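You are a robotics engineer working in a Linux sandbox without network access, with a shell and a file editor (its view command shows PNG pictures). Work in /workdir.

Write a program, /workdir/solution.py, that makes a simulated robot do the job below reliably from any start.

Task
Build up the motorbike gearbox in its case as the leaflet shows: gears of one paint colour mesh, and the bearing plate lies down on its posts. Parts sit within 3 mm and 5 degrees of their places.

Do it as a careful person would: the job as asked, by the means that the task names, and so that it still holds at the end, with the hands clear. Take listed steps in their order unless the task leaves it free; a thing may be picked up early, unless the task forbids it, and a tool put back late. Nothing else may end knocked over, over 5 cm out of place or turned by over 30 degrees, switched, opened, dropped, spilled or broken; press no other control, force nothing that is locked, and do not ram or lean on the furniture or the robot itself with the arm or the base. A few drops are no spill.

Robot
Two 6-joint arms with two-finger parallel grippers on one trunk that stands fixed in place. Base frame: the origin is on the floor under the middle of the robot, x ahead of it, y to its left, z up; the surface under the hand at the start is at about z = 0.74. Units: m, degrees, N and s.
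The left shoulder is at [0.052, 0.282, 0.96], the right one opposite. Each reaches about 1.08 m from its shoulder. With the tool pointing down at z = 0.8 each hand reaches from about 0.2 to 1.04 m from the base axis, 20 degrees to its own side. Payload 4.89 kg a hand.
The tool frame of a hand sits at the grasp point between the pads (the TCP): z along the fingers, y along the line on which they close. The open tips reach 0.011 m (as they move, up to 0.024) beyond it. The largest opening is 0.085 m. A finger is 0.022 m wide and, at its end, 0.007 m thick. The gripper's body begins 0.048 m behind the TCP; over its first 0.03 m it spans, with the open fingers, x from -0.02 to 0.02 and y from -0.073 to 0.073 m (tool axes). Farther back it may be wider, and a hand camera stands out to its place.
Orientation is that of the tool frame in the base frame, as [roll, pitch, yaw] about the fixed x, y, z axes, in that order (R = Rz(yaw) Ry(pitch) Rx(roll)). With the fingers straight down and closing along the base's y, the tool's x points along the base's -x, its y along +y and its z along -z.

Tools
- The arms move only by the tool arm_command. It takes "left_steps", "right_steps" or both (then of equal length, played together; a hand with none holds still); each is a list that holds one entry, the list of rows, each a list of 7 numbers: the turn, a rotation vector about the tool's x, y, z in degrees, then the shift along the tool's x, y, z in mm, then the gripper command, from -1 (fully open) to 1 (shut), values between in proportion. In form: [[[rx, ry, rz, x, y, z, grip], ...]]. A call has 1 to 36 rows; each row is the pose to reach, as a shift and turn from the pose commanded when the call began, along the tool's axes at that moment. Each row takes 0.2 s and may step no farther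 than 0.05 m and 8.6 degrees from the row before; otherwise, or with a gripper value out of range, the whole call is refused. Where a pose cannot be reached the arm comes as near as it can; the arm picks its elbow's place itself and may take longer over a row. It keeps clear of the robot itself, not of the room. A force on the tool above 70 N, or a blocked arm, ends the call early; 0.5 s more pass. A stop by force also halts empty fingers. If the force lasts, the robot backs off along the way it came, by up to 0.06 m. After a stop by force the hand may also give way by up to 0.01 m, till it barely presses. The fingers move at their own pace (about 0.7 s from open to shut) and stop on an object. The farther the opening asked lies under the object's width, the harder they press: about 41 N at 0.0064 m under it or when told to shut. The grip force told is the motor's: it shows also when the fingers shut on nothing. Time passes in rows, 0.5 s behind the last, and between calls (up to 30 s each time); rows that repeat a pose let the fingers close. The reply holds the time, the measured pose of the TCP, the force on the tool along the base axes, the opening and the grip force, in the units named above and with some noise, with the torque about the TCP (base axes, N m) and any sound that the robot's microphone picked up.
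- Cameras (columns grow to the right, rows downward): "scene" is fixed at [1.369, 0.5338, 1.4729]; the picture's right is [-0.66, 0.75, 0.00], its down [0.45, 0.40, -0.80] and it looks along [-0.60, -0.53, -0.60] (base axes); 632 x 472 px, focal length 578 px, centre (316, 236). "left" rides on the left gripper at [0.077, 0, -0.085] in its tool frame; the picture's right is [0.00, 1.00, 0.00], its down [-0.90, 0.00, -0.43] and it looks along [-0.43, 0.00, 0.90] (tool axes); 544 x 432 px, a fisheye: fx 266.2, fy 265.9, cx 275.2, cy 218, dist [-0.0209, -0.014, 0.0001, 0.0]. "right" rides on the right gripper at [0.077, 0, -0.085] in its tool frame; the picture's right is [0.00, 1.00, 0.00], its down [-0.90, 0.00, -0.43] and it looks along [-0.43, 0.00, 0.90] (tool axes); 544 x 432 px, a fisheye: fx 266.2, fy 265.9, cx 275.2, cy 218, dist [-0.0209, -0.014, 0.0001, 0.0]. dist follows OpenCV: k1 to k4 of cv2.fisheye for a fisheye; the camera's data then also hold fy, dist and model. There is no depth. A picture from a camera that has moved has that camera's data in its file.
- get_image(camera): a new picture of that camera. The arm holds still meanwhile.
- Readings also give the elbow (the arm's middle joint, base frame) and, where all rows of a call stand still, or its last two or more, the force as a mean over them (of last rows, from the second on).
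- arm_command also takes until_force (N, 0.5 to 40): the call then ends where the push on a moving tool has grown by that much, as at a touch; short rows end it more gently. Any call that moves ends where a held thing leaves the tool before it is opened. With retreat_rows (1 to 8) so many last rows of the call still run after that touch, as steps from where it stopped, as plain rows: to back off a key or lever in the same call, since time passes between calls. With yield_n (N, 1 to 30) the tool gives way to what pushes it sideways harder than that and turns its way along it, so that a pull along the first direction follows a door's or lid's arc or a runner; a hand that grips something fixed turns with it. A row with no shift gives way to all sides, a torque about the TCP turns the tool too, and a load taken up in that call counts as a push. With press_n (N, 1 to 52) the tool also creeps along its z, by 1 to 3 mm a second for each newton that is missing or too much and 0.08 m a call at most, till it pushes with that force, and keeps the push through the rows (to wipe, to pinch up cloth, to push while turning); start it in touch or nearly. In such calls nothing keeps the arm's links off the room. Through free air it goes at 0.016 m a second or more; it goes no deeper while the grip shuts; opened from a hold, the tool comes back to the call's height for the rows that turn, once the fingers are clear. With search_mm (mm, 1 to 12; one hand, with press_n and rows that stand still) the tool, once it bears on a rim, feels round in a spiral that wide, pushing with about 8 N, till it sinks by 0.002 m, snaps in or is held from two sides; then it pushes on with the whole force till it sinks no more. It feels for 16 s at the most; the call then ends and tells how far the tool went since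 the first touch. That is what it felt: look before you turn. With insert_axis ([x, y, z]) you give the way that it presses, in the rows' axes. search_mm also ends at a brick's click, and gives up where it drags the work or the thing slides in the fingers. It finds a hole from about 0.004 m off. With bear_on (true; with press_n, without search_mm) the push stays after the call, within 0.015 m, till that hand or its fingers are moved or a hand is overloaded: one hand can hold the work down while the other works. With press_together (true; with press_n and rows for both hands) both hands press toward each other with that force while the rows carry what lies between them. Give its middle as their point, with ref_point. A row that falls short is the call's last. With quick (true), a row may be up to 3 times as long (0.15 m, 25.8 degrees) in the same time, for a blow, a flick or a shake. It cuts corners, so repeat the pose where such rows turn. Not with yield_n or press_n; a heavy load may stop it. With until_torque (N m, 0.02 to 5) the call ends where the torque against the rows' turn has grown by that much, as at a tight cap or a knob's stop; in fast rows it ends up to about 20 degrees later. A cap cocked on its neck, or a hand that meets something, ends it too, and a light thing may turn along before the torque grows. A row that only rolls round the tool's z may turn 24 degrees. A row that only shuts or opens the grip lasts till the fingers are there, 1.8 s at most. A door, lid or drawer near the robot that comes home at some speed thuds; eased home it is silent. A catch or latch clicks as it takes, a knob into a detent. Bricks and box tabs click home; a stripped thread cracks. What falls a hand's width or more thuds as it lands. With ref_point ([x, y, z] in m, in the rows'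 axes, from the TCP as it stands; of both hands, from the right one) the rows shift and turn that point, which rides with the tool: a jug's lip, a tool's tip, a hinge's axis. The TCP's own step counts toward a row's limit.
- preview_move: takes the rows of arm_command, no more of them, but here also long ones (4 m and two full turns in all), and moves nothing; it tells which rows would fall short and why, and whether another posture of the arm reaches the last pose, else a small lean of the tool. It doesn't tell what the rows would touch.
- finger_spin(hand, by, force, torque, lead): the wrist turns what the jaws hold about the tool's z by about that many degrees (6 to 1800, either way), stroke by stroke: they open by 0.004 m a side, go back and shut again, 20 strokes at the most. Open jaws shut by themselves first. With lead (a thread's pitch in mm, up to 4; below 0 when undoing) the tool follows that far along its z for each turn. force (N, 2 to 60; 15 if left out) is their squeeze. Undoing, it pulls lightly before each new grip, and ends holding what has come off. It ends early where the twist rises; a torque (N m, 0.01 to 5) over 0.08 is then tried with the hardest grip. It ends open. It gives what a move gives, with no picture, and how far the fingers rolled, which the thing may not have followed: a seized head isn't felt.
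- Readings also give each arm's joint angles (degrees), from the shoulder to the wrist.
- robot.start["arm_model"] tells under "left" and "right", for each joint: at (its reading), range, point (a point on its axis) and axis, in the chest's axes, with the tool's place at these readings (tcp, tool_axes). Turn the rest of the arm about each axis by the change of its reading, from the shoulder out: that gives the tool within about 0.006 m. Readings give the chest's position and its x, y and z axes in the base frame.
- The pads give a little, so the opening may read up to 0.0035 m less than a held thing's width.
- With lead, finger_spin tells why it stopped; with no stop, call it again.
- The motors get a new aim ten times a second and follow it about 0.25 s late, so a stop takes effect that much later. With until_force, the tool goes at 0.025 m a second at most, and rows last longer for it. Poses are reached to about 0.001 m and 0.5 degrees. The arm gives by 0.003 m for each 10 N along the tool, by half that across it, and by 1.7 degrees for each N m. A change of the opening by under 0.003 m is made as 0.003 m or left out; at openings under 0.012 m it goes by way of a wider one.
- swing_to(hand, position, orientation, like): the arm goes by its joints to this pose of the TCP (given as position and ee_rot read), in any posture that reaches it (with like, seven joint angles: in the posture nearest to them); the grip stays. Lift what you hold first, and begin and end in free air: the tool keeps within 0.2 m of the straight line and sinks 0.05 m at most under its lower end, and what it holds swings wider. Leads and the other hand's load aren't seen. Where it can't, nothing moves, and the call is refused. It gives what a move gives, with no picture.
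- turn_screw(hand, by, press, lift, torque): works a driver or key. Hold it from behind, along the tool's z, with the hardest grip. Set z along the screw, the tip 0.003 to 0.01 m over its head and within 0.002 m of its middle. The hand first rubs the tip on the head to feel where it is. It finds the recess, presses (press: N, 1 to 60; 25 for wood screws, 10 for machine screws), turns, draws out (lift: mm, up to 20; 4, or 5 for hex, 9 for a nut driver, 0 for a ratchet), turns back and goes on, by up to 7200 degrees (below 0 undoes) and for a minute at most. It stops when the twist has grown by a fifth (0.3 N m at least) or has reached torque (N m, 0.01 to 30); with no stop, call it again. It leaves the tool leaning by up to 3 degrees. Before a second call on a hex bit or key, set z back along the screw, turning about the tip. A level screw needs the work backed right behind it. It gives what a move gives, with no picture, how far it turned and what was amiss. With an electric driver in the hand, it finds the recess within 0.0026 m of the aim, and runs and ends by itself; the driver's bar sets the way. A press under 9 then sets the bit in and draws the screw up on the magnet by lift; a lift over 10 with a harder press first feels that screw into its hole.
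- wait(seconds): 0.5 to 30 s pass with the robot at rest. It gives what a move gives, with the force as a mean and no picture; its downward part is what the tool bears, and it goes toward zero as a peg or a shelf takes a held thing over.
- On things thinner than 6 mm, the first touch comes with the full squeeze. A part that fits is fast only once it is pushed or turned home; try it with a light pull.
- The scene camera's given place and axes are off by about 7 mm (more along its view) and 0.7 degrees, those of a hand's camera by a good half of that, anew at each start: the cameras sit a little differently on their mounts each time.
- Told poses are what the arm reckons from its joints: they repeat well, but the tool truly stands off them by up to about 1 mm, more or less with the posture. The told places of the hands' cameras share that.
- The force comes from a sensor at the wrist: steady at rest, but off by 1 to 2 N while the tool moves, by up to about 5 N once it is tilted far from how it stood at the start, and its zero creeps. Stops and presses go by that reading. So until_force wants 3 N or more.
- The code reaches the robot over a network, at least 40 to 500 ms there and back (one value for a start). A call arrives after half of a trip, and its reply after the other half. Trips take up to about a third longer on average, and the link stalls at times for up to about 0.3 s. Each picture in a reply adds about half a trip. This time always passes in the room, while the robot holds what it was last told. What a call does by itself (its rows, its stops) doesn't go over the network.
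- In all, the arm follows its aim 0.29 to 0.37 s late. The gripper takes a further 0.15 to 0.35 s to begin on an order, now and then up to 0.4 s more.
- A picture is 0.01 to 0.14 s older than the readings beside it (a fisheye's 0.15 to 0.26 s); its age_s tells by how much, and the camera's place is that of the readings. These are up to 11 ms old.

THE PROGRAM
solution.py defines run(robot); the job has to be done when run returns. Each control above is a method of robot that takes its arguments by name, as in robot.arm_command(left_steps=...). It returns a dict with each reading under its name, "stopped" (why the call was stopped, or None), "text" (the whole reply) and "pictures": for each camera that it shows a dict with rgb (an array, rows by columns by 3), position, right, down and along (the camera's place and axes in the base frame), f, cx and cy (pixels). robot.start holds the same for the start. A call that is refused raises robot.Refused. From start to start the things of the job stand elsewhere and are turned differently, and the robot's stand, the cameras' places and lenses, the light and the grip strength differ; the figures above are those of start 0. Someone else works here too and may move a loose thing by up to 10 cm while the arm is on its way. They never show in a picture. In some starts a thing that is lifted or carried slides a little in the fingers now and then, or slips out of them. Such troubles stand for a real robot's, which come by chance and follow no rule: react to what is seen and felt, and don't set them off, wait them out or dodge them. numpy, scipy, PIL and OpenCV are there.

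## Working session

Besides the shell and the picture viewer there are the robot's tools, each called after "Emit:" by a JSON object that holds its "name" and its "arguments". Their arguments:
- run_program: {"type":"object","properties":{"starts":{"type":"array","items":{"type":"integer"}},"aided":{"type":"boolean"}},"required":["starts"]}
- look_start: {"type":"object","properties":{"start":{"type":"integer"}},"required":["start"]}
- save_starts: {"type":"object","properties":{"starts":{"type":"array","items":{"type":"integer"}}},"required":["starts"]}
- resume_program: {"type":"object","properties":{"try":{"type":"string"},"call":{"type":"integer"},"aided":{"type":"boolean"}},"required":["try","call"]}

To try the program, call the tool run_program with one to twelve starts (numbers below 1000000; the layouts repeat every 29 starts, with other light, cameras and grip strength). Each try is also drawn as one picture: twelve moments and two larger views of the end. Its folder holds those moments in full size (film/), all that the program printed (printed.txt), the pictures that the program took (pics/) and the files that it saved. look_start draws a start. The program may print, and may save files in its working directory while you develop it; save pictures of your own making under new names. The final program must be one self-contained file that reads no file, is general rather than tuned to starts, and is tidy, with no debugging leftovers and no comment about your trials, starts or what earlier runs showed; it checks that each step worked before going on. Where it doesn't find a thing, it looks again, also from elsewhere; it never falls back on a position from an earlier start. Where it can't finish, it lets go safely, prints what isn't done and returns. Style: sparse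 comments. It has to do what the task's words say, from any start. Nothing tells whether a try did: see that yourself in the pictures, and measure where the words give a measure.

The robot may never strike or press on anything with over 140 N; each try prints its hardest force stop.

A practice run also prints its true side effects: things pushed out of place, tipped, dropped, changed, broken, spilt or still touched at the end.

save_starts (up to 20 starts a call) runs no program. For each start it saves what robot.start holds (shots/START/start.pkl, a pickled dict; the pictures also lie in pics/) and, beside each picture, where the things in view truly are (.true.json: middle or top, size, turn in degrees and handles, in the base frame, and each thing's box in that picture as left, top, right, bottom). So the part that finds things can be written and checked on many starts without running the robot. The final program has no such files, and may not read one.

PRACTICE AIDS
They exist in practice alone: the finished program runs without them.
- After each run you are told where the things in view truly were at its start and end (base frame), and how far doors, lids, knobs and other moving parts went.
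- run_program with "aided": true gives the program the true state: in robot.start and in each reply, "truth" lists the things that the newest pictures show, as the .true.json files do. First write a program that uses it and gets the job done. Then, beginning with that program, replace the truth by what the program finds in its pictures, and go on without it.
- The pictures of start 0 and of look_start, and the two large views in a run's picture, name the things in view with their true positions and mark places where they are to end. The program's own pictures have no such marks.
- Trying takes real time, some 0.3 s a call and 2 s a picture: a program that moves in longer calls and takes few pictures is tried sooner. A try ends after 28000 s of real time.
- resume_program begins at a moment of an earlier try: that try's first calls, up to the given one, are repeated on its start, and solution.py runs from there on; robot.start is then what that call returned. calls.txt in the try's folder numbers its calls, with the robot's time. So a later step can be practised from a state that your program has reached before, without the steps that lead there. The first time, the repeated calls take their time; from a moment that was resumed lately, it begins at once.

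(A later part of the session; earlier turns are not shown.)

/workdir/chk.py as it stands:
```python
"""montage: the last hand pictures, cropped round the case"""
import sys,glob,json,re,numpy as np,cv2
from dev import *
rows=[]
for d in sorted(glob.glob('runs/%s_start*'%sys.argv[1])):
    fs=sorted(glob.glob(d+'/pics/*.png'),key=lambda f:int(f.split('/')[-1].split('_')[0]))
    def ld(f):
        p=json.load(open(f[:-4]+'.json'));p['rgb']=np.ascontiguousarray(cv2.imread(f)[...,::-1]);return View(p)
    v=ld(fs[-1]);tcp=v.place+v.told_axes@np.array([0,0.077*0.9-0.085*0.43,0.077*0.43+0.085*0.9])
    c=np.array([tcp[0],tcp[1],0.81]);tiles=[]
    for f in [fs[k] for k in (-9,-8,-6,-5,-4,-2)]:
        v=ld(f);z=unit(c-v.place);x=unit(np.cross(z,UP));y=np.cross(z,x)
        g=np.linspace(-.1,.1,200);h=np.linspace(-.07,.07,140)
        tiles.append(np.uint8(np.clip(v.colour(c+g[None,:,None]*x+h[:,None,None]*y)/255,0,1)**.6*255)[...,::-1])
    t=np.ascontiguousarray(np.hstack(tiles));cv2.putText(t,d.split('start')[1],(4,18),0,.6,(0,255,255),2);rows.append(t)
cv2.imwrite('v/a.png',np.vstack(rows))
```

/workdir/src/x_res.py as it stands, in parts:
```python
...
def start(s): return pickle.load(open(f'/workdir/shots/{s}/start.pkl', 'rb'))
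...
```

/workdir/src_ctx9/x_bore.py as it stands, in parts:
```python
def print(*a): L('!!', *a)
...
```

View /workdir/v/a.png

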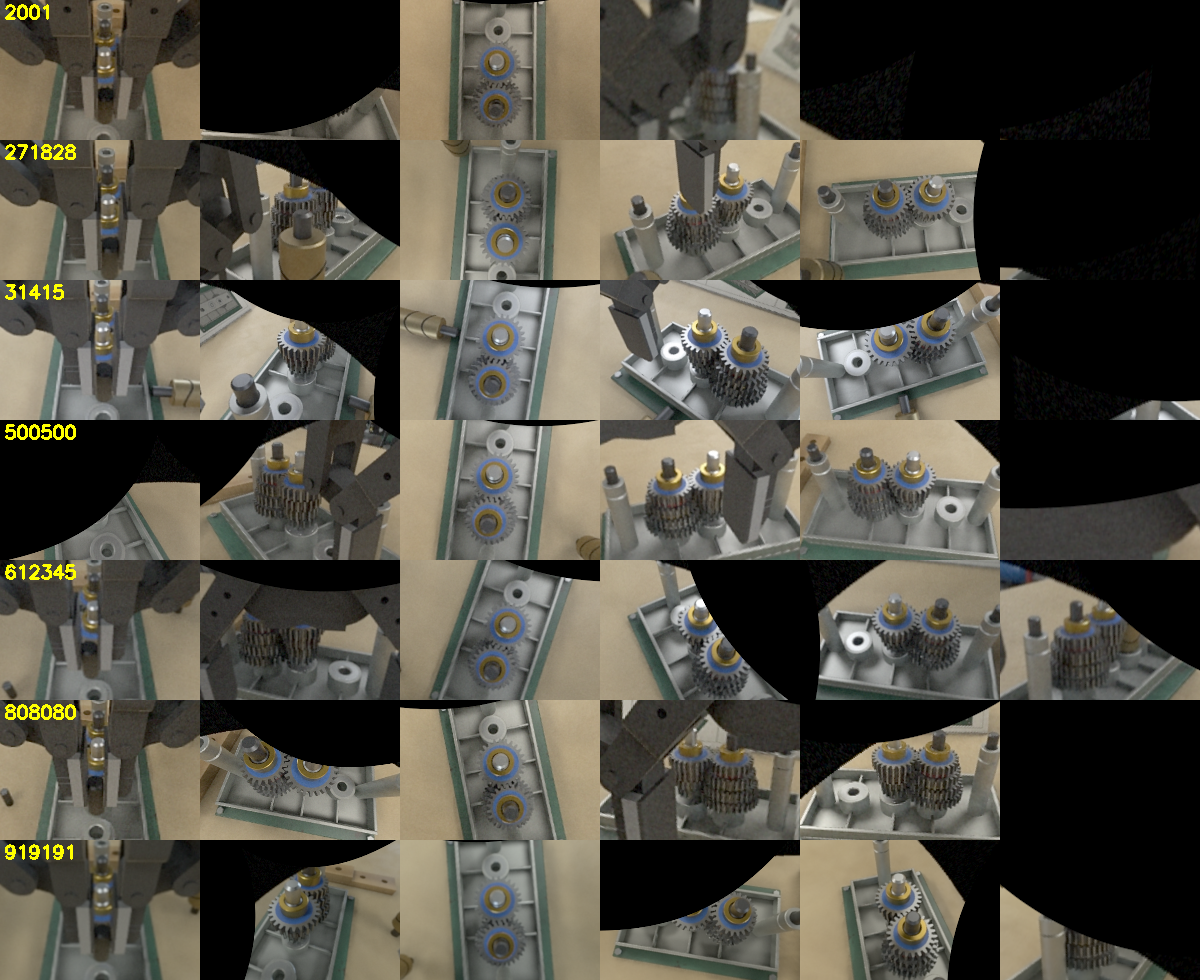

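Emit:
{"name": "run_program", "arguments": {"starts": [3003,44444,161803,333777,474747,700007,987654]}}

```text
start 3003: the program ran to its end; ended at 1340 s after 597 calls; force stops 0; side effects: none; picture: runs/050_start3003/film.png
truly, at the start (base frame, m): input shaft middle [0.666, 0.192, 0.795], turned 80.0 degrees; output shaft middle [0.721, 0.183, 0.795], turned 80.0 degrees; selector drum middle [0.913, 0.074, 0.789], turned 131.0 degrees; first input gear middle [0.9, -0.28, 0.746], turned 132.0 degrees; first output gear middle [0.658, -0.212, 0.746], turned 103.0 degrees; second input gear middle [0.838, 0.013, 0.746], turned -38.0 degrees; second output gear middle [0.545, -0.282, 0.746], turned -53.0 degrees; third input gear middle [0.564, -0.116, 0.746], turned 99.0 degrees; third output gear middle [0.756, -0.189, 0.746], turned -171.0 degrees; fourth input gear middle [0.908, -0.088, 0.746], turned -78.0 degrees; fourth output gear middle [0.595, -0.019, 0.746], turned 7.0 degrees; thrust collar middle [0.571, 0.062, 0.745], turned 24.0 degrees; case dowel middle [0.983, 0.153, 0.753], turned -153.0 degrees; thrust collar middle [0.98, 0.083, 0.745], turned 177.0 degrees; case dowel middle [0.668, 0.067, 0.759], turned 31.0 degrees; bearing plate middle [0.782, 0.326, 0.745], turned 152.0 degrees
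truly, at the end (base frame, m): input shaft middle [0.721, 0.016, 0.801], turned -171.0 degrees; selector drum middle [0.72, -0.03, 0.801], turned 133.0 degrees; first input gear middle [0.721, 0.016, 0.783], turned -140.0 degrees; first output gear middle [0.723, 0.057, 0.783], turned 102.0 degrees; second input gear middle [0.721, 0.016, 0.794], turned -40.0 degrees; second output gear middle [0.723, 0.057, 0.795], turned 37.0 degrees; third input gear middle [0.722, 0.016, 0.806], turned 97.0 degrees; third output gear middle [0.723, 0.057, 0.806], turned -81.0 degrees; fourth input gear middle [0.722, 0.016, 0.818], turned -20.0 degrees; fourth output gear middle [0.723, 0.057, 0.818], turned -64.0 degrees; thrust collar middle [0.723, 0.057, 0.829], turned -45.0 degrees; case dowel middle [0.719, -0.062, 0.837], turned 120.0 degrees; bearing plate middle [0.722, 0.021, 0.841], turned 88.0 degrees; hub leaflet middle [0.411, -0.553, 0.873], turned 88.0 degrees; blue mailer right front ear middle [0.383, 0.554, 0.741], turned to -0.0 degrees (shut 90.0, open 0.0); blue mailer right outer wall middle [0.467, 0.543, 0.741], turned to -0.0 degrees (shut 90.0, open 0.0)
truly, parts that move: blue mailer right front ear turns from 90 (shut) to 0 (open) degrees: -0 at the start, -0 to -0 on the way, -0 at the end; blue mailer right outer wall turns from 90 (shut) to 0 (open) degrees: -0 at the start, -0 to -0 on the way, -0 at the end
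The gearbox is built up.

start 44444: the program ran to its end; ended at 1236 s after 553 calls; force stops 0; side effects: none; picture: runs/050_start44444/film.png
truly, at the start (base frame, m): input shaft middle [0.666, 0.192, 0.795], turned 80.0 degrees; output shaft middle [0.721, 0.183, 0.795], turned 80.0 degrees; selector drum middle [0.913, 0.074, 0.789], turned 131.0 degrees; first input gear middle [0.9, -0.28, 0.746], turned 132.0 degrees; first output gear middle [0.658, -0.212, 0.746], turned 103.0 degrees; second input gear middle [0.838, 0.013, 0.746], turned -38.0 degrees; second output gear middle [0.545, -0.282, 0.746], turned -53.0 degrees; third input gear middle [0.564, -0.116, 0.746], turned 99.0 degrees; third output gear middle [0.756, -0.189, 0.746], turned -171.0 degrees; fourth input gear middle [0.908, -0.088, 0.746], turned -78.0 degrees; fourth output gear middle [0.595, -0.018, 0.746], turned 7.0 degrees; thrust collar middle [0.571, 0.062, 0.745], turned 24.0 degrees; case dowel middle [0.983, 0.153, 0.753], turned -153.0 degrees; thrust collar middle [0.98, 0.083, 0.745], turned 177.0 degrees; case dowel middle [0.668, 0.067, 0.759], turned 31.0 degrees; bearing plate middle [0.782, 0.326, 0.745], turned 152.0 degrees
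truly, at the end (base frame, m): input shaft middle [0.721, 0.016, 0.801], turned -172.0 degrees; selector drum middle [0.72, -0.03, 0.801], turned 134.0 degrees; first input gear middle [0.721, 0.016, 0.783], turned -140.0 degrees; first output gear middle [0.723, 0.057, 0.783], turned 101.0 degrees; second input gear middle [0.722, 0.016, 0.794], turned -40.0 degrees; second output gear middle [0.723, 0.057, 0.795], turned 37.0 degrees; third input gear middle [0.721, 0.016, 0.806], turned 97.0 degrees; third output gear middle [0.723, 0.057, 0.806], turned -83.0 degrees; fourth input gear middle [0.721, 0.016, 0.818], turned -22.0 degrees; fourth output gear middle [0.723, 0.057, 0.818], turned 5.0 degrees; case dowel middle [0.719, -0.062, 0.837], turned 146.0 degrees; thrust collar middle [0.723, 0.057, 0.829], turned -53.0 degrees; bearing plate middle [0.722, 0.022, 0.841], turned 88.0 degrees; hub leaflet middle [0.412, -0.553, 0.873], turned 88.0 degrees; blue mailer right front ear middle [0.383, 0.554, 0.741], turned to -0.0 degrees (shut 90.0, open 0.0); blue mailer right outer wall middle [0.467, 0.543, 0.741], turned to -0.0 degrees (shut 90.0, open 0.0)
truly, parts that move: blue mailer right front ear turns from 90 (shut) to 0 (open) degrees: -0 at the start, -0 to -0 on the way, -0 at the end; blue mailer right outer wall turns from 90 (shut) to 0 (open) degrees: -0 at the start, -0 to -0 on the way, -0 at the end
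The gearbox is built up.

start 161803: the program ran to its end; ended at 1152 s after 563 calls; force stops 1, the hardest at 70 N; side effects: none; picture: runs/050_start161803/film.png
truly, at the start (base frame, m): input shaft middle [0.64, 0.075, 0.795], turned 85.0 degrees; output shaft middle [0.694, 0.071, 0.795], turned 85.0 degrees; selector drum middle [0.931, 0.091, 0.789], turned -15.0 degrees; first input gear middle [0.868, -0.263, 0.746], turned -100.0 degrees; first output gear middle [0.924, -0.453, 0.746], turned -106.0 degrees; second input gear middle [0.958, -0.185, 0.746], turned -29.0 degrees; second output gear middle [0.589, -0.002, 0.746], turned -48.0 degrees; third input gear middle [0.703, -0.368, 0.746], turned 142.0 degrees; third output gear middle [0.581, -0.271, 0.746], turned 96.0 degrees; fourth input gear middle [0.855, -0.034, 0.746], turned 95.0 degrees; fourth output gear middle [0.56, -0.127, 0.746], turned -27.0 degrees; thrust collar middle [0.834, -0.306, 0.745], turned 174.0 degrees; case dowel middle [0.92, -0.078, 0.753], turned 75.0 degrees; thrust collar middle [0.694, -0.277, 0.745], turned 31.0 degrees; case dowel middle [0.664, -0.096, 0.759], turned 56.0 degrees; bearing plate middle [0.731, 0.154, 0.745], turned 166.0 degrees
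truly, at the end (base frame, m): input shaft middle [0.722, -0.118, 0.801], turned 174.0 degrees; output shaft middle [0.724, -0.077, 0.801], turned 82.0 degrees; selector drum middle [0.719, -0.164, 0.801], turned -108.0 degrees; first input gear middle [0.721, -0.118, 0.783], turned -101.0 degrees; first output gear middle [0.724, -0.077, 0.783], turned -15.0 degrees; second input gear middle [0.721, -0.118, 0.794], turned -45.0 degrees; second output gear middle [0.724, -0.077, 0.795], turned -54.0 degrees; third input gear middle [0.722, -0.118, 0.806], turned -139.0 degrees; third output gear middle [0.723, -0.077, 0.806], turned 92.0 degrees; fourth input gear middle [0.722, -0.118, 0.818], turned -179.0 degrees; fourth output gear middle [0.724, -0.077, 0.818], turned -61.0 degrees; case dowel middle [0.727, -0.028, 0.837], turned 143.0 degrees; bearing plate middle [0.722, -0.111, 0.841], turned 87.0 degrees; hub leaflet middle [0.399, -0.68, 0.873], turned 87.0 degrees; blue mailer front wall middle [0.4, 0.542, 0.741], turned to 0.0 degrees (shut 90.0, open 0.0); blue mailer middle [0.485, 0.537, 0.741], turned -93.0 degrees
truly, parts that move: blue mailer front wall turns from 90 (shut) to 0 (open) degrees: 0 at the start, 0 to 0 on the way, 0 at the end
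Trying again: the yellow input gear slipped out of the fingers.
Trying again: the red input gear slipped out of the fingers.
The gearbox is built up.

start 333777: the program ran to its end; ended at 1062 s after 519 calls; force stops 0; side effects: none; picture: runs/050_start333777/film.png
truly, at the start (base frame, m): input shaft middle [0.666, 0.192, 0.795], turned 80.0 degrees; output shaft middle [0.721, 0.183, 0.795], turned 80.0 degrees; selector drum middle [0.913, 0.074, 0.789], turned 131.0 degrees; first input gear middle [0.9, -0.28, 0.746], turned 132.0 degrees; first output gear middle [0.658, -0.212, 0.746], turned 103.0 degrees; second input gear middle [0.838, 0.013, 0.746], turned -38.0 degrees; second output gear middle [0.545, -0.282, 0.746], turned -53.0 degrees; third input gear middle [0.564, -0.116, 0.746], turned 99.0 degrees; third output gear middle [0.756, -0.189, 0.746], turned -171.0 degrees; fourth input gear middle [0.908, -0.088, 0.746], turned -78.0 degrees; fourth output gear middle [0.595, -0.018, 0.746], turned 7.0 degrees; thrust collar middle [0.571, 0.062, 0.745], turned 24.0 degrees; case dowel middle [0.983, 0.153, 0.753], turned -153.0 degrees; thrust collar middle [0.98, 0.083, 0.745], turned 177.0 degrees; case dowel middle [0.668, 0.067, 0.759], turned 31.0 degrees; bearing plate middle [0.782, 0.326, 0.745], turned 152.0 degrees
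truly, at the end (base frame, m): selector drum middle [0.72, -0.03, 0.801], turned 134.0 degrees; first input gear middle [0.721, 0.016, 0.783], turned -140.0 degrees; first output gear middle [0.723, 0.058, 0.783], turned 102.0 degrees; second input gear middle [0.721, 0.016, 0.794], turned -40.0 degrees; second output gear middle [0.723, 0.057, 0.795], turned 36.0 degrees; third input gear middle [0.721, 0.016, 0.806], turned 97.0 degrees; third output gear middle [0.723, 0.057, 0.806], turned -82.0 degrees; fourth input gear middle [0.721, 0.016, 0.818], turned -21.0 degrees; fourth output gear middle [0.723, 0.057, 0.818], turned 5.0 degrees; case dowel middle [0.718, -0.062, 0.837], turned -40.0 degrees; bearing plate middle [0.722, 0.022, 0.841], turned 88.0 degrees; hub leaflet middle [0.412, -0.553, 0.873], turned 88.0 degrees; blue mailer right outer wall middle [0.467, 0.543, 0.741], turned to -0.0 degrees (shut 90.0, open 0.0); blue mailer right wall top middle [0.466, 0.511, 0.741], turned to 0.0 degrees (shut 90.0, open 0.0); blue mailer right inner wall middle [0.464, 0.479, 0.741], turned to 0.0 degrees (shut 90.0, open 0.0); blue mailer front wall middle [0.386, 0.669, 0.741], turned to 0.0 degrees (shut 90.0, open 0.0)
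truly, parts that move: blue mailer right outer wall turns from 90 (shut) to 0 (open) degrees: -0 at the start, -0 to -0 on the way, -0 at the end; blue mailer right wall top turns from 90 (shut) to 0 (open) degrees: 0 at the start, 0 to 0 on the way, 0 at the end; blue mailer right inner wall turns from 90 (shut) to 0 (open) degrees: 0 at the start, 0 to 0 on the way, 0 at the end; blue mailer front wall turns from 90 (shut) to 0 (open) degrees: 0 at the start, 0 to 0 on the way, 0 at the end
The gearbox is built up.

start 474747: the program ran to its end; ended at 837 s after 412 calls; force stops 0; side effects: none; picture: runs/050_start474747/film.png
truly, at the start (base frame, m): input shaft middle [0.828, -0.119, 0.795], turned -92.0 degrees; output shaft middle [0.773, -0.118, 0.795], turned -92.0 degrees; selector drum middle [0.57, 0.019, 0.789], turned -73.0 degrees; first input gear middle [0.599, 0.259, 0.746], turned -160.0 degrees; first output gear middle [0.788, 0.265, 0.746], turned -156.0 degrees; second input gear middle [0.523, 0.27, 0.746], turned -105.0 degrees; second output gear middle [0.87, 0.135, 0.746], turned -153.0 degrees; third input gear middle [0.86, -0.018, 0.746], turned 8.0 degrees; third output gear middle [0.484, 0.087, 0.746], turned -93.0 degrees; fourth input gear middle [0.67, 0.333, 0.746], turned 31.0 degrees; fourth output gear middle [0.893, 0.318, 0.746], turned 10.0 degrees; thrust collar middle [0.577, 0.098, 0.745], turned -9.0 degrees; case dowel middle [0.472, -0.018, 0.753], turned 148.0 degrees; thrust collar middle [0.627, 0.179, 0.745], turned -88.0 degrees; case dowel middle [0.467, -0.08, 0.753], turned -16.0 degrees; bearing plate middle [0.658, -0.298, 0.745], turned -92.0 degrees
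truly, at the end (base frame, m): output shaft middle [0.721, 0.017, 0.801], turned -94.0 degrees; selector drum middle [0.725, 0.105, 0.801], turned -77.0 degrees; first output gear middle [0.72, 0.017, 0.783], turned 112.0 degrees; second input gear middle [0.723, 0.059, 0.794], turned -107.0 degrees; second output gear middle [0.721, 0.017, 0.795], turned -153.0 degrees; third input gear middle [0.723, 0.058, 0.806], turned 5.0 degrees; third output gear middle [0.72, 0.017, 0.806], turned -94.0 degrees; fourth input gear middle [0.723, 0.059, 0.818], turned 28.0 degrees; fourth output gear middle [0.721, 0.017, 0.818], turned 7.0 degrees; case dowel middle [0.728, 0.136, 0.837], turned -17.0 degrees; bearing plate middle [0.723, 0.053, 0.841], turned -93.0 degrees; mailer leaflet middle [0.567, -0.674, 0.873], turned 87.0 degrees; sprocket nut middle [0.623, 0.505, 0.745], turned 177.0 degrees
The gearbox is built up.

start 700007: the program ran to its end; ended at 1141 s after 504 calls; force stops 0; side effects: none; picture: runs/050_start700007/film.png
truly, at the start (base frame, m): input shaft middle [0.718, 0.231, 0.795], turned 83.0 degrees; output shaft middle [0.773, 0.224, 0.795], turned 83.0 degrees; selector drum middle [0.623, 0.227, 0.789], turned 144.0 degrees; first input gear middle [0.605, 0.006, 0.746], turned -39.0 degrees; first output gear middle [0.676, -0.123, 0.746], turned 168.0 degrees; second input gear middle [0.918, 0.019, 0.746], turned -72.0 degrees; second output gear middle [0.771, -0.213, 0.746], turned 161.0 degrees; third input gear middle [0.596, -0.251, 0.746], turned -116.0 degrees; third output gear middle [0.994, -0.022, 0.746], turned 101.0 degrees; fourth input gear middle [0.889, -0.082, 0.746], turned -110.0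 degrees; fourth output gear middle [1.017, -0.168, 0.746], turned -166.0 degrees; thrust collar middle [0.973, 0.191, 0.745], turned -96.0 degrees; case dowel middle [0.708, -0.038, 0.759], turned -110.0 degrees; thrust collar middle [0.792, -0.09, 0.745], turned -54.0 degrees; case dowel middle [0.713, 0.113, 0.759], turned 63.0 degrees; bearing plate middle [0.927, 0.349, 0.745], turned 172.0 degrees
truly, at the end (base frame, m): input shaft middle [0.772, 0.045, 0.801], turned 173.0 degrees; selector drum middle [0.773, -0.001, 0.801], turned 144.0 degrees; first input gear middle [0.773, 0.044, 0.783], turned -150.0 degrees; first output gear middle [0.773, 0.086, 0.783], turned 168.0 degrees; second input gear middle [0.772, 0.045, 0.794], turned 48.0 degrees; second output gear middle [0.773, 0.086, 0.795], turned -129.0 degrees; third input gear middle [0.773, 0.045, 0.806], turned -26.0 degrees; third output gear middle [0.772, 0.086, 0.806], turned 167.0 degrees; fourth input gear middle [0.773, 0.045, 0.818], turned -22.0 degrees; fourth output gear middle [0.772, 0.086, 0.818], turned -97.0 degrees; case dowel middle [0.772, 0.135, 0.837], turned -20.0 degrees; bearing plate middle [0.773, 0.051, 0.841], turned 90.0 degrees; hub leaflet middle [0.487, -0.537, 0.873], turned 90.0 degrees; blue mailer right front ear middle [0.412, 0.568, 0.741], turned to -0.0 degrees (shut 90.0, open 0.0); blue mailer right outer wall middle [0.496, 0.561, 0.741], turned to -0.0 degrees (shut 90.0, open 0.0); blue mailer right wall top middle [0.496, 0.529, 0.741], turned to 0.0 degrees (shut 90.0, open 0.0)
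truly, parts that move: blue mailer right front ear turns from 90 (shut) to 0 (open) degrees: -0 at the start, -0 to -0 on the way, -0 at the end; blue mailer right outer wall turns from 90 (shut) to 0 (open) degrees: -0 at the start, -0 to -0 on the way, -0 at the end; blue mailer right wall top turns from 90 (shut) to 0 (open) degrees: 0 at the start, 0 to 0 on the way, 0 at the end
The gearbox is built up.

start 987654: the program ran to its end; ended at 819 s after 426 calls; force stops 0; side effects: none; picture: runs/050_start987654/film.png
truly, at the start (base frame, m): input shaft middle [0.783, -0.182, 0.795], turned -79.0 degrees; output shaft middle [0.729, -0.192, 0.795], turned -79.0 degrees; selector drum middle [0.75, -0.328, 0.789], turned 114.0 degrees; first input gear middle [0.501, -0.102, 0.746], turned 35.0 degrees; first output gear middle [0.563, 0.152, 0.746], turned 174.0 degrees; second input gear middle [0.536, -0.039, 0.746], turned -58.0 degrees; second output gear middle [0.879, 0.022, 0.746], turned 42.0 degrees; third input gear middle [0.868, 0.276, 0.746], turned 128.0 degrees; third output gear middle [0.614, -0.057, 0.746], turned -164.0 degrees; fourth input gear middle [0.74, 0.25, 0.746], turned -44.0 degrees; fourth output gear middle [0.527, 0.262, 0.746], turned 34.0 degrees; thrust collar middle [0.863, -0.177, 0.745], turned -70.0 degrees; case dowel middle [0.558, -0.291, 0.753], turned -124.0 degrees; thrust collar middle [0.872, -0.051, 0.745], turned 146.0 degrees; case dowel middle [0.619, 0.044, 0.753], turned -25.0 degrees; bearing plate middle [0.781, -0.265, 0.745], turned 6.0 degrees
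truly, at the end (base frame, m): input shaft middle [0.742, -0.011, 0.801], turned 36.0 degrees; output shaft middle [0.746, -0.052, 0.801], turned -84.0 degrees; selector drum middle [0.737, 0.035, 0.801], turned 110.0 degrees; first input gear middle [0.742, -0.012, 0.783], turned 31.0 degrees; first output gear middle [0.745, -0.052, 0.783], turned 170.0 degrees; second input gear middle [0.741, -0.011, 0.794], turned -63.0 degrees; second output gear middle [0.746, -0.052, 0.795], turned -41.0 degrees; third input gear middle [0.741, -0.011, 0.806], turned 124.0 degrees; third output gear middle [0.746, -0.053, 0.806], turned -168.0 degrees; fourth input gear middle [0.742, -0.011, 0.818], turned -48.0 degrees; fourth output gear middle [0.745, -0.052, 0.818], turned 31.0 degrees; thrust collar middle [0.742, -0.011, 0.829], turned -154.0 degrees; case dowel middle [0.734, 0.066, 0.837], turned -128.0 degrees; thrust collar middle [0.746, -0.052, 0.829], turned 141.0 degrees; case dowel middle [0.751, -0.101, 0.837], turned -29.0 degrees; bearing plate middle [0.742, -0.017, 0.841], turned -85.0 degrees
The gearbox is built up.
```

```bash
cd /workdir && rm v/a.png; python chk.py 050; python - <<'E'
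import cv2
I=cv2.imread('v/a.png');cv2.imwrite('v/a.png',I[:,200:1000])
L=[l.split() for l in open('runs/050_start161803/calls.txt')]
print(' '.join(('\n%s:IMG'%l[0]) if l[3]=='get_image' else '%.1f'%(float(l[1])-float(k[1])) for k,l in zip(L[415:],L[416:])))
print(sorted(s%29 for s in (2001, 31415, 271828, 500500, 612345, 808080, 919191,3003, 44444, 161803, 333777, 474747, 700007, 987654)))
E
```

```text
1.8 1.3 2.6 1.7 2.2 3.5 
423:IMG 1.4 1.2 1.2 1.3 2.2 1.5 1.6 1.3 1.4 2.6 1.4 6.1 2.0 
437:IMG 2.8 
439:IMG 2.3 1.2 2.6 1.7 2.0 1.6 2.3 1.5 1.4 3.5 1.7 
451:IMG 3.6 
453:IMG 2.3 1.2 2.4 1.5 2.2 3.3 
460:IMG 2.0 1.6 11.6 1.2 1.9 1.4 1.2 1.5 1.7 3.2 2.0 1.2 1.3 1.2 6.8 1.9 
477:IMG 1.5 
479:IMG 2.7 1.7 2.6 1.4 2.1 1.6 2.4 1.4 1.5 3.5 1.9 
491:IMG 3.6 
493:IMG 2.3 1.2 2.6 1.5 2.2 4.1 
500:IMG 2.0 1.2 1.3 1.2 1.6 17.5 1.2 1.6 1.5 1.2 1.5 1.6 3.3 1.2 1.2 1.4 4.5 4.8 1.8 
520:IMG 3.6 
522:IMG 1.9 1.2 2.5 1.4 2.2 4.5 
529:IMG 4.4 1.3 1.2 1.2 2.1 1.4 1.6 1.3 1.6 2.0 1.3 4.1 2.0 
543:IMG 1.7 1.5 2.4 2.2 2.3 3.8 
550:IMG 1.4 1.8 1.4 1.5 1.6 1.5 2.2 1.4 2.5 1.0 2.2 1.4 4.7
[0, 1, 5, 7, 8, 10, 11, 12, 16, 16, 16, 17, 18, 24]
```

View /workdir/v/a.png

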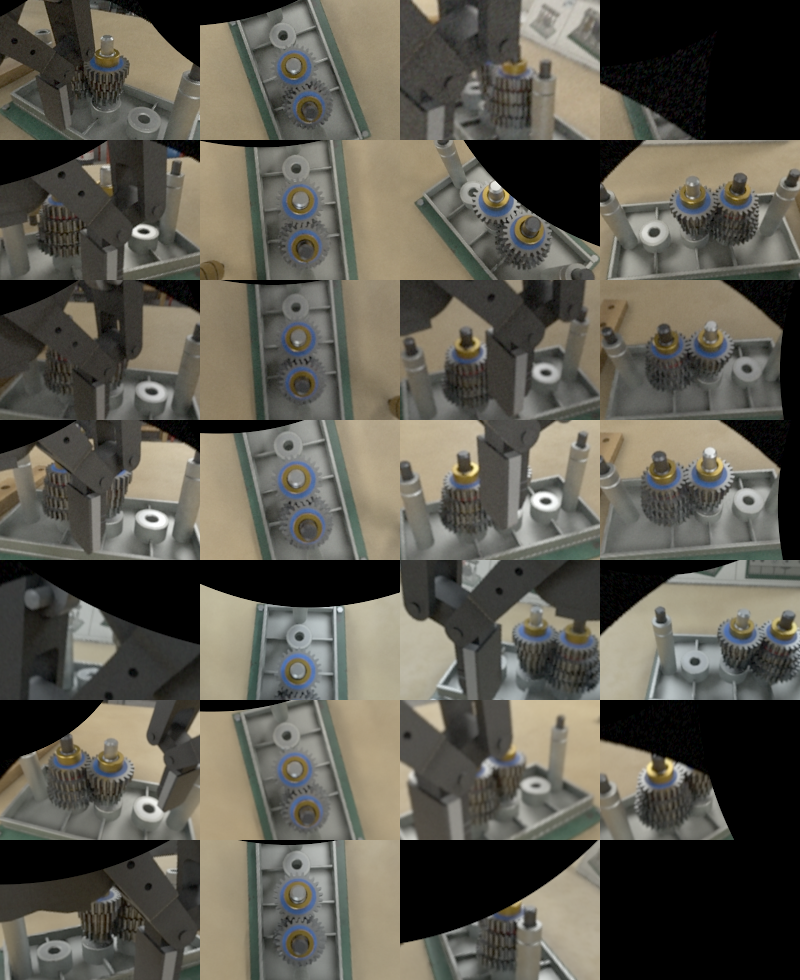

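```bash
cd /workdir && cmp solution.py solution_ok.bak && cat > solution.py <<'E'
def run(robot):
    print(robot.start.get('stopped'), robot.start['left_contact_force'], robot.start['right_contact_force'])
E
```

```text
(no output)
```

Emit:
{"name": "resume_program", "arguments": {"try": "050_start161803", "call": 506}}

```text
start 161803: the program ran to its end; ended at 1043 s after 0 calls; force stops 1, the hardest at 70 N; side effects: gb dowel1 is still touched; picture: runs/051_start161803/film.png
truly, at the start (base frame, m): input shaft middle [0.64, 0.075, 0.795], turned 85.0 degrees; output shaft middle [0.694, 0.071, 0.795], turned 85.0 degrees; selector drum middle [0.931, 0.091, 0.789], turned -15.0 degrees; first input gear middle [0.868, -0.263, 0.746], turned -100.0 degrees; first output gear middle [0.924, -0.453, 0.746], turned -106.0 degrees; second input gear middle [0.958, -0.185, 0.746], turned -29.0 degrees; second output gear middle [0.589, -0.002, 0.746], turned -48.0 degrees; third input gear middle [0.703, -0.368, 0.746], turned 142.0 degrees; third output gear middle [0.581, -0.271, 0.746], turned 96.0 degrees; fourth input gear middle [0.855, -0.034, 0.746], turned 95.0 degrees; fourth output gear middle [0.56, -0.127, 0.746], turned -27.0 degrees; thrust collar middle [0.834, -0.306, 0.745], turned 174.0 degrees; case dowel middle [0.92, -0.078, 0.753], turned 75.0 degrees; thrust collar middle [0.694, -0.277, 0.745], turned 31.0 degrees; case dowel middle [0.664, -0.096, 0.759], turned 56.0 degrees; bearing plate middle [0.731, 0.154, 0.745], turned 166.0 degrees
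truly, at the end (base frame, m): input shaft middle [0.721, -0.118, 0.801], turned 174.0 degrees; output shaft middle [0.724, -0.077, 0.801], turned 82.0 degrees; selector drum middle [0.931, 0.091, 0.789], turned -15.0 degrees; first input gear middle [0.721, -0.119, 0.783], turned -101.0 degrees; first output gear middle [0.724, -0.077, 0.783], turned -15.0 degrees; second input gear middle [0.721, -0.118, 0.794], turned -45.0 degrees; second output gear middle [0.724, -0.077, 0.795], turned -54.0 degrees; third input gear middle [0.722, -0.118, 0.806], turned -139.0 degrees; third output gear middle [0.723, -0.077, 0.806], turned 92.0 degrees; fourth input gear middle [0.721, -0.118, 0.818], turned -179.0 degrees; fourth output gear middle [0.724, -0.077, 0.818], turned -61.0 degrees; thrust collar middle [0.721, -0.119, 0.829], turned -99.0 degrees; case dowel middle [0.717, -0.196, 0.837], turned 142.0 degrees; thrust collar middle [0.724, -0.077, 0.829], turned 29.0 degrees; case dowel middle [0.727, -0.028, 0.843], turned 143.0 degrees; bearing plate middle [0.731, 0.154, 0.745], turned 166.0 degrees
None [0.3, 0.0, 0.6] [3.9, 2.0, 10.1]
```

```bash
cd /workdir && cp solution.py /tmp/peek.py && cp solution_ok.bak solution.py && wc -l solution.py
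```

```text
1942 solution.py
```

```bash
cd /workdir && cp /tmp/peek.py solution.py
```

```text
(no output)
```

Emit:
{"name": "resume_program", "arguments": {"try": "050_start161803", "call": 470}}

```text
start 161803: the program ran to its end; ended at 961 s after 0 calls; force stops 0; side effects: gb dowel0 is still touched; gb dowel0 does not stay where it was left; picture: runs/052_start161803/film.png
truly, at the start (base frame, m): input shaft middle [0.64, 0.075, 0.795], turned 85.0 degrees; output shaft middle [0.694, 0.071, 0.795], turned 85.0 degrees; selector drum middle [0.931, 0.091, 0.789], turned -15.0 degrees; first input gear middle [0.868, -0.263, 0.746], turned -100.0 degrees; first output gear middle [0.924, -0.453, 0.746], turned -106.0 degrees; second input gear middle [0.958, -0.185, 0.746], turned -29.0 degrees; second output gear middle [0.589, -0.002, 0.746], turned -48.0 degrees; third input gear middle [0.703, -0.368, 0.746], turned 142.0 degrees; third output gear middle [0.581, -0.271, 0.746], turned 96.0 degrees; fourth input gear middle [0.855, -0.034, 0.746], turned 95.0 degrees; fourth output gear middle [0.56, -0.127, 0.746], turned -27.0 degrees; thrust collar middle [0.834, -0.306, 0.745], turned 174.0 degrees; case dowel middle [0.92, -0.078, 0.753], turned 75.0 degrees; thrust collar middle [0.694, -0.277, 0.745], turned 31.0 degrees; case dowel middle [0.664, -0.096, 0.759], turned 56.0 degrees; bearing plate middle [0.731, 0.154, 0.745], turned 166.0 degrees
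truly, at the end (base frame, m): input shaft middle [0.721, -0.118, 0.801], turned 174.0 degrees; output shaft middle [0.724, -0.077, 0.801], turned 82.0 degrees; selector drum middle [0.931, 0.091, 0.789], turned -15.0 degrees; first input gear middle [0.721, -0.119, 0.783], turned -101.0 degrees; first output gear middle [0.724, -0.077, 0.783], turned -15.0 degrees; second input gear middle [0.721, -0.118, 0.794], turned -45.0 degrees; second output gear middle [0.724, -0.077, 0.795], turned -54.0 degrees; third input gear middle [0.722, -0.118, 0.806], turned -139.0 degrees; third output gear middle [0.723, -0.077, 0.806], turned 92.0 degrees; fourth input gear middle [0.721, -0.118, 0.818], turned -179.0 degrees; fourth output gear middle [0.724, -0.077, 0.818], turned -61.0 degrees; thrust collar middle [0.721, -0.119, 0.829], turned -99.0 degrees; case dowel middle [0.718, -0.196, 0.841], turned 142.0 degrees; thrust collar middle [0.724, -0.077, 0.829], turned 29.0 degrees; case dowel middle [0.664, -0.096, 0.759], turned 56.0 degrees; bearing plate middle [0.731, 0.154, 0.745], turned 166.0 degrees
None [0.0, -0.3, 0.7] [-8.2, -4.0, 48.8]
```

```bash
cd /workdir && cp solution_ok.bak solution.py && wc -l solution.py
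```

```text
1942 solution.py
```

```bash
cd /workdir && cp /tmp/peek.py solution.py
```

```text
(no output)
```

Emit:
{"name": "resume_program", "arguments": {"try": "050_start161803", "call": 471}}

```text
start 161803: the program ran to its end; ended at 963 s after 0 calls; force stops 0; side effects: gb dowel0 is still touched; picture: runs/053_start161803/film.png
truly, at the start (base frame, m): input shaft middle [0.64, 0.075, 0.795], turned 85.0 degrees; output shaft middle [0.694, 0.071, 0.795], turned 85.0 degrees; selector drum middle [0.931, 0.091, 0.789], turned -15.0 degrees; first input gear middle [0.868, -0.263, 0.746], turned -100.0 degrees; first output gear middle [0.924, -0.453, 0.746], turned -106.0 degrees; second input gear middle [0.958, -0.185, 0.746], turned -29.0 degrees; second output gear middle [0.589, -0.002, 0.746], turned -48.0 degrees; third input gear middle [0.703, -0.368, 0.746], turned 142.0 degrees; third output gear middle [0.581, -0.271, 0.746], turned 96.0 degrees; fourth input gear middle [0.855, -0.034, 0.746], turned 95.0 degrees; fourth output gear middle [0.56, -0.127, 0.746], turned -27.0 degrees; thrust collar middle [0.834, -0.306, 0.745], turned 174.0 degrees; case dowel middle [0.92, -0.078, 0.753], turned 75.0 degrees; thrust collar middle [0.694, -0.277, 0.745], turned 31.0 degrees; case dowel middle [0.664, -0.096, 0.759], turned 56.0 degrees; bearing plate middle [0.731, 0.154, 0.745], turned 166.0 degrees
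truly, at the end (base frame, m): input shaft middle [0.721, -0.118, 0.801], turned 174.0 degrees; output shaft middle [0.724, -0.077, 0.801], turned 82.0 degrees; selector drum middle [0.931, 0.091, 0.789], turned -15.0 degrees; first input gear middle [0.721, -0.119, 0.783], turned -101.0 degrees; first output gear middle [0.724, -0.077, 0.783], turned -15.0 degrees; second input gear middle [0.721, -0.118, 0.794], turned -45.0 degrees; second output gear middle [0.724, -0.077, 0.795], turned -54.0 degrees; third input gear middle [0.722, -0.118, 0.806], turned -139.0 degrees; third output gear middle [0.723, -0.077, 0.806], turned 92.0 degrees; fourth input gear middle [0.721, -0.118, 0.818], turned -179.0 degrees; fourth output gear middle [0.724, -0.077, 0.818], turned -61.0 degrees; thrust collar middle [0.721, -0.119, 0.829], turned -99.0 degrees; case dowel middle [0.718, -0.196, 0.841], turned 142.0 degrees; thrust collar middle [0.724, -0.077, 0.829], turned 29.0 degrees; case dowel middle [0.664, -0.096, 0.759], turned 56.0 degrees; bearing plate middle [0.731, 0.154, 0.745], turned 166.0 degrees
None [0.1, -0.4, 0.6] [-5.1, -2.2, 48.1]
```

```bash
cd /workdir && cp solution_ok.bak solution.py && wc -l solution.py
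```

```text
1942 solution.py
```

```bash
cd /workdir && cp /tmp/peek.py solution.py
```

```text
(no output)
```

Emit:
{"name": "resume_program", "arguments": {"try": "050_start161803", "call": 472}}

```text
start 161803: the program ran to its end; ended at 964 s after 0 calls; force stops 1, the hardest at 70 N; side effects: gb dowel0 is still touched; picture: runs/054_start161803/film.png
truly, at the start (base frame, m): input shaft middle [0.64, 0.075, 0.795], turned 85.0 degrees; output shaft middle [0.694, 0.071, 0.795], turned 85.0 degrees; selector drum middle [0.931, 0.091, 0.789], turned -15.0 degrees; first input gear middle [0.868, -0.263, 0.746], turned -100.0 degrees; first output gear middle [0.924, -0.453, 0.746], turned -106.0 degrees; second input gear middle [0.958, -0.185, 0.746], turned -29.0 degrees; second output gear middle [0.589, -0.002, 0.746], turned -48.0 degrees; third input gear middle [0.703, -0.368, 0.746], turned 142.0 degrees; third output gear middle [0.581, -0.271, 0.746], turned 96.0 degrees; fourth input gear middle [0.855, -0.034, 0.746], turned 95.0 degrees; fourth output gear middle [0.56, -0.127, 0.746], turned -27.0 degrees; thrust collar middle [0.834, -0.306, 0.745], turned 174.0 degrees; case dowel middle [0.92, -0.078, 0.753], turned 75.0 degrees; thrust collar middle [0.694, -0.277, 0.745], turned 31.0 degrees; case dowel middle [0.664, -0.096, 0.759], turned 56.0 degrees; bearing plate middle [0.731, 0.154, 0.745], turned 166.0 degrees
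truly, at the end (base frame, m): input shaft middle [0.721, -0.118, 0.801], turned 174.0 degrees; output shaft middle [0.724, -0.077, 0.801], turned 82.0 degrees; selector drum middle [0.931, 0.091, 0.789], turned -15.0 degrees; first input gear middle [0.721, -0.119, 0.783], turned -101.0 degrees; first output gear middle [0.724, -0.077, 0.783], turned -15.0 degrees; second input gear middle [0.721, -0.118, 0.794], turned -45.0 degrees; second output gear middle [0.724, -0.077, 0.795], turned -54.0 degrees; third input gear middle [0.722, -0.118, 0.806], turned -139.0 degrees; third output gear middle [0.723, -0.077, 0.806], turned 92.0 degrees; fourth input gear middle [0.721, -0.118, 0.818], turned -179.0 degrees; fourth output gear middle [0.724, -0.077, 0.818], turned -61.0 degrees; thrust collar middle [0.721, -0.119, 0.829], turned -99.0 degrees; case dowel middle [0.717, -0.196, 0.837], turned 142.0 degrees; thrust collar middle [0.724, -0.077, 0.829], turned 29.0 degrees; case dowel middle [0.664, -0.096, 0.759], turned 56.0 degrees; bearing plate middle [0.731, 0.154, 0.745], turned 166.0 degrees
stopped in row 3 (right hand): the force on the tool passed its limit at 70 N (the readings are from after the stop); the commanded pose is now the measured one [-0.4, 0.4, 0.7] [-1.8, -0.9, 6.8]
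```

```bash
cd /workdir && cp solution_ok.bak solution.py && cat src/p*.py | cmp - solution.py && wc -l solution.py; python -c "
import random;random.seed(5)
L=[l for l in range(29) if l not in (0,1,5,7,8,10,11,12,16,17,18,24)];random.shuffle(L);print([29*random.randrange(100,34000)+l for l in L],L,654321%29)"
```

```text
1942 solution.py
[471537, 726541, 196687, 476774, 27814, 414807, 778605, 534070, 348943, 743040, 306239, 139627, 266651, 848335, 243710, 254236, 6283] [26, 4, 9, 14, 3, 20, 13, 6, 15, 2, 28, 21, 25, 27, 23, 22, 19] 23
```

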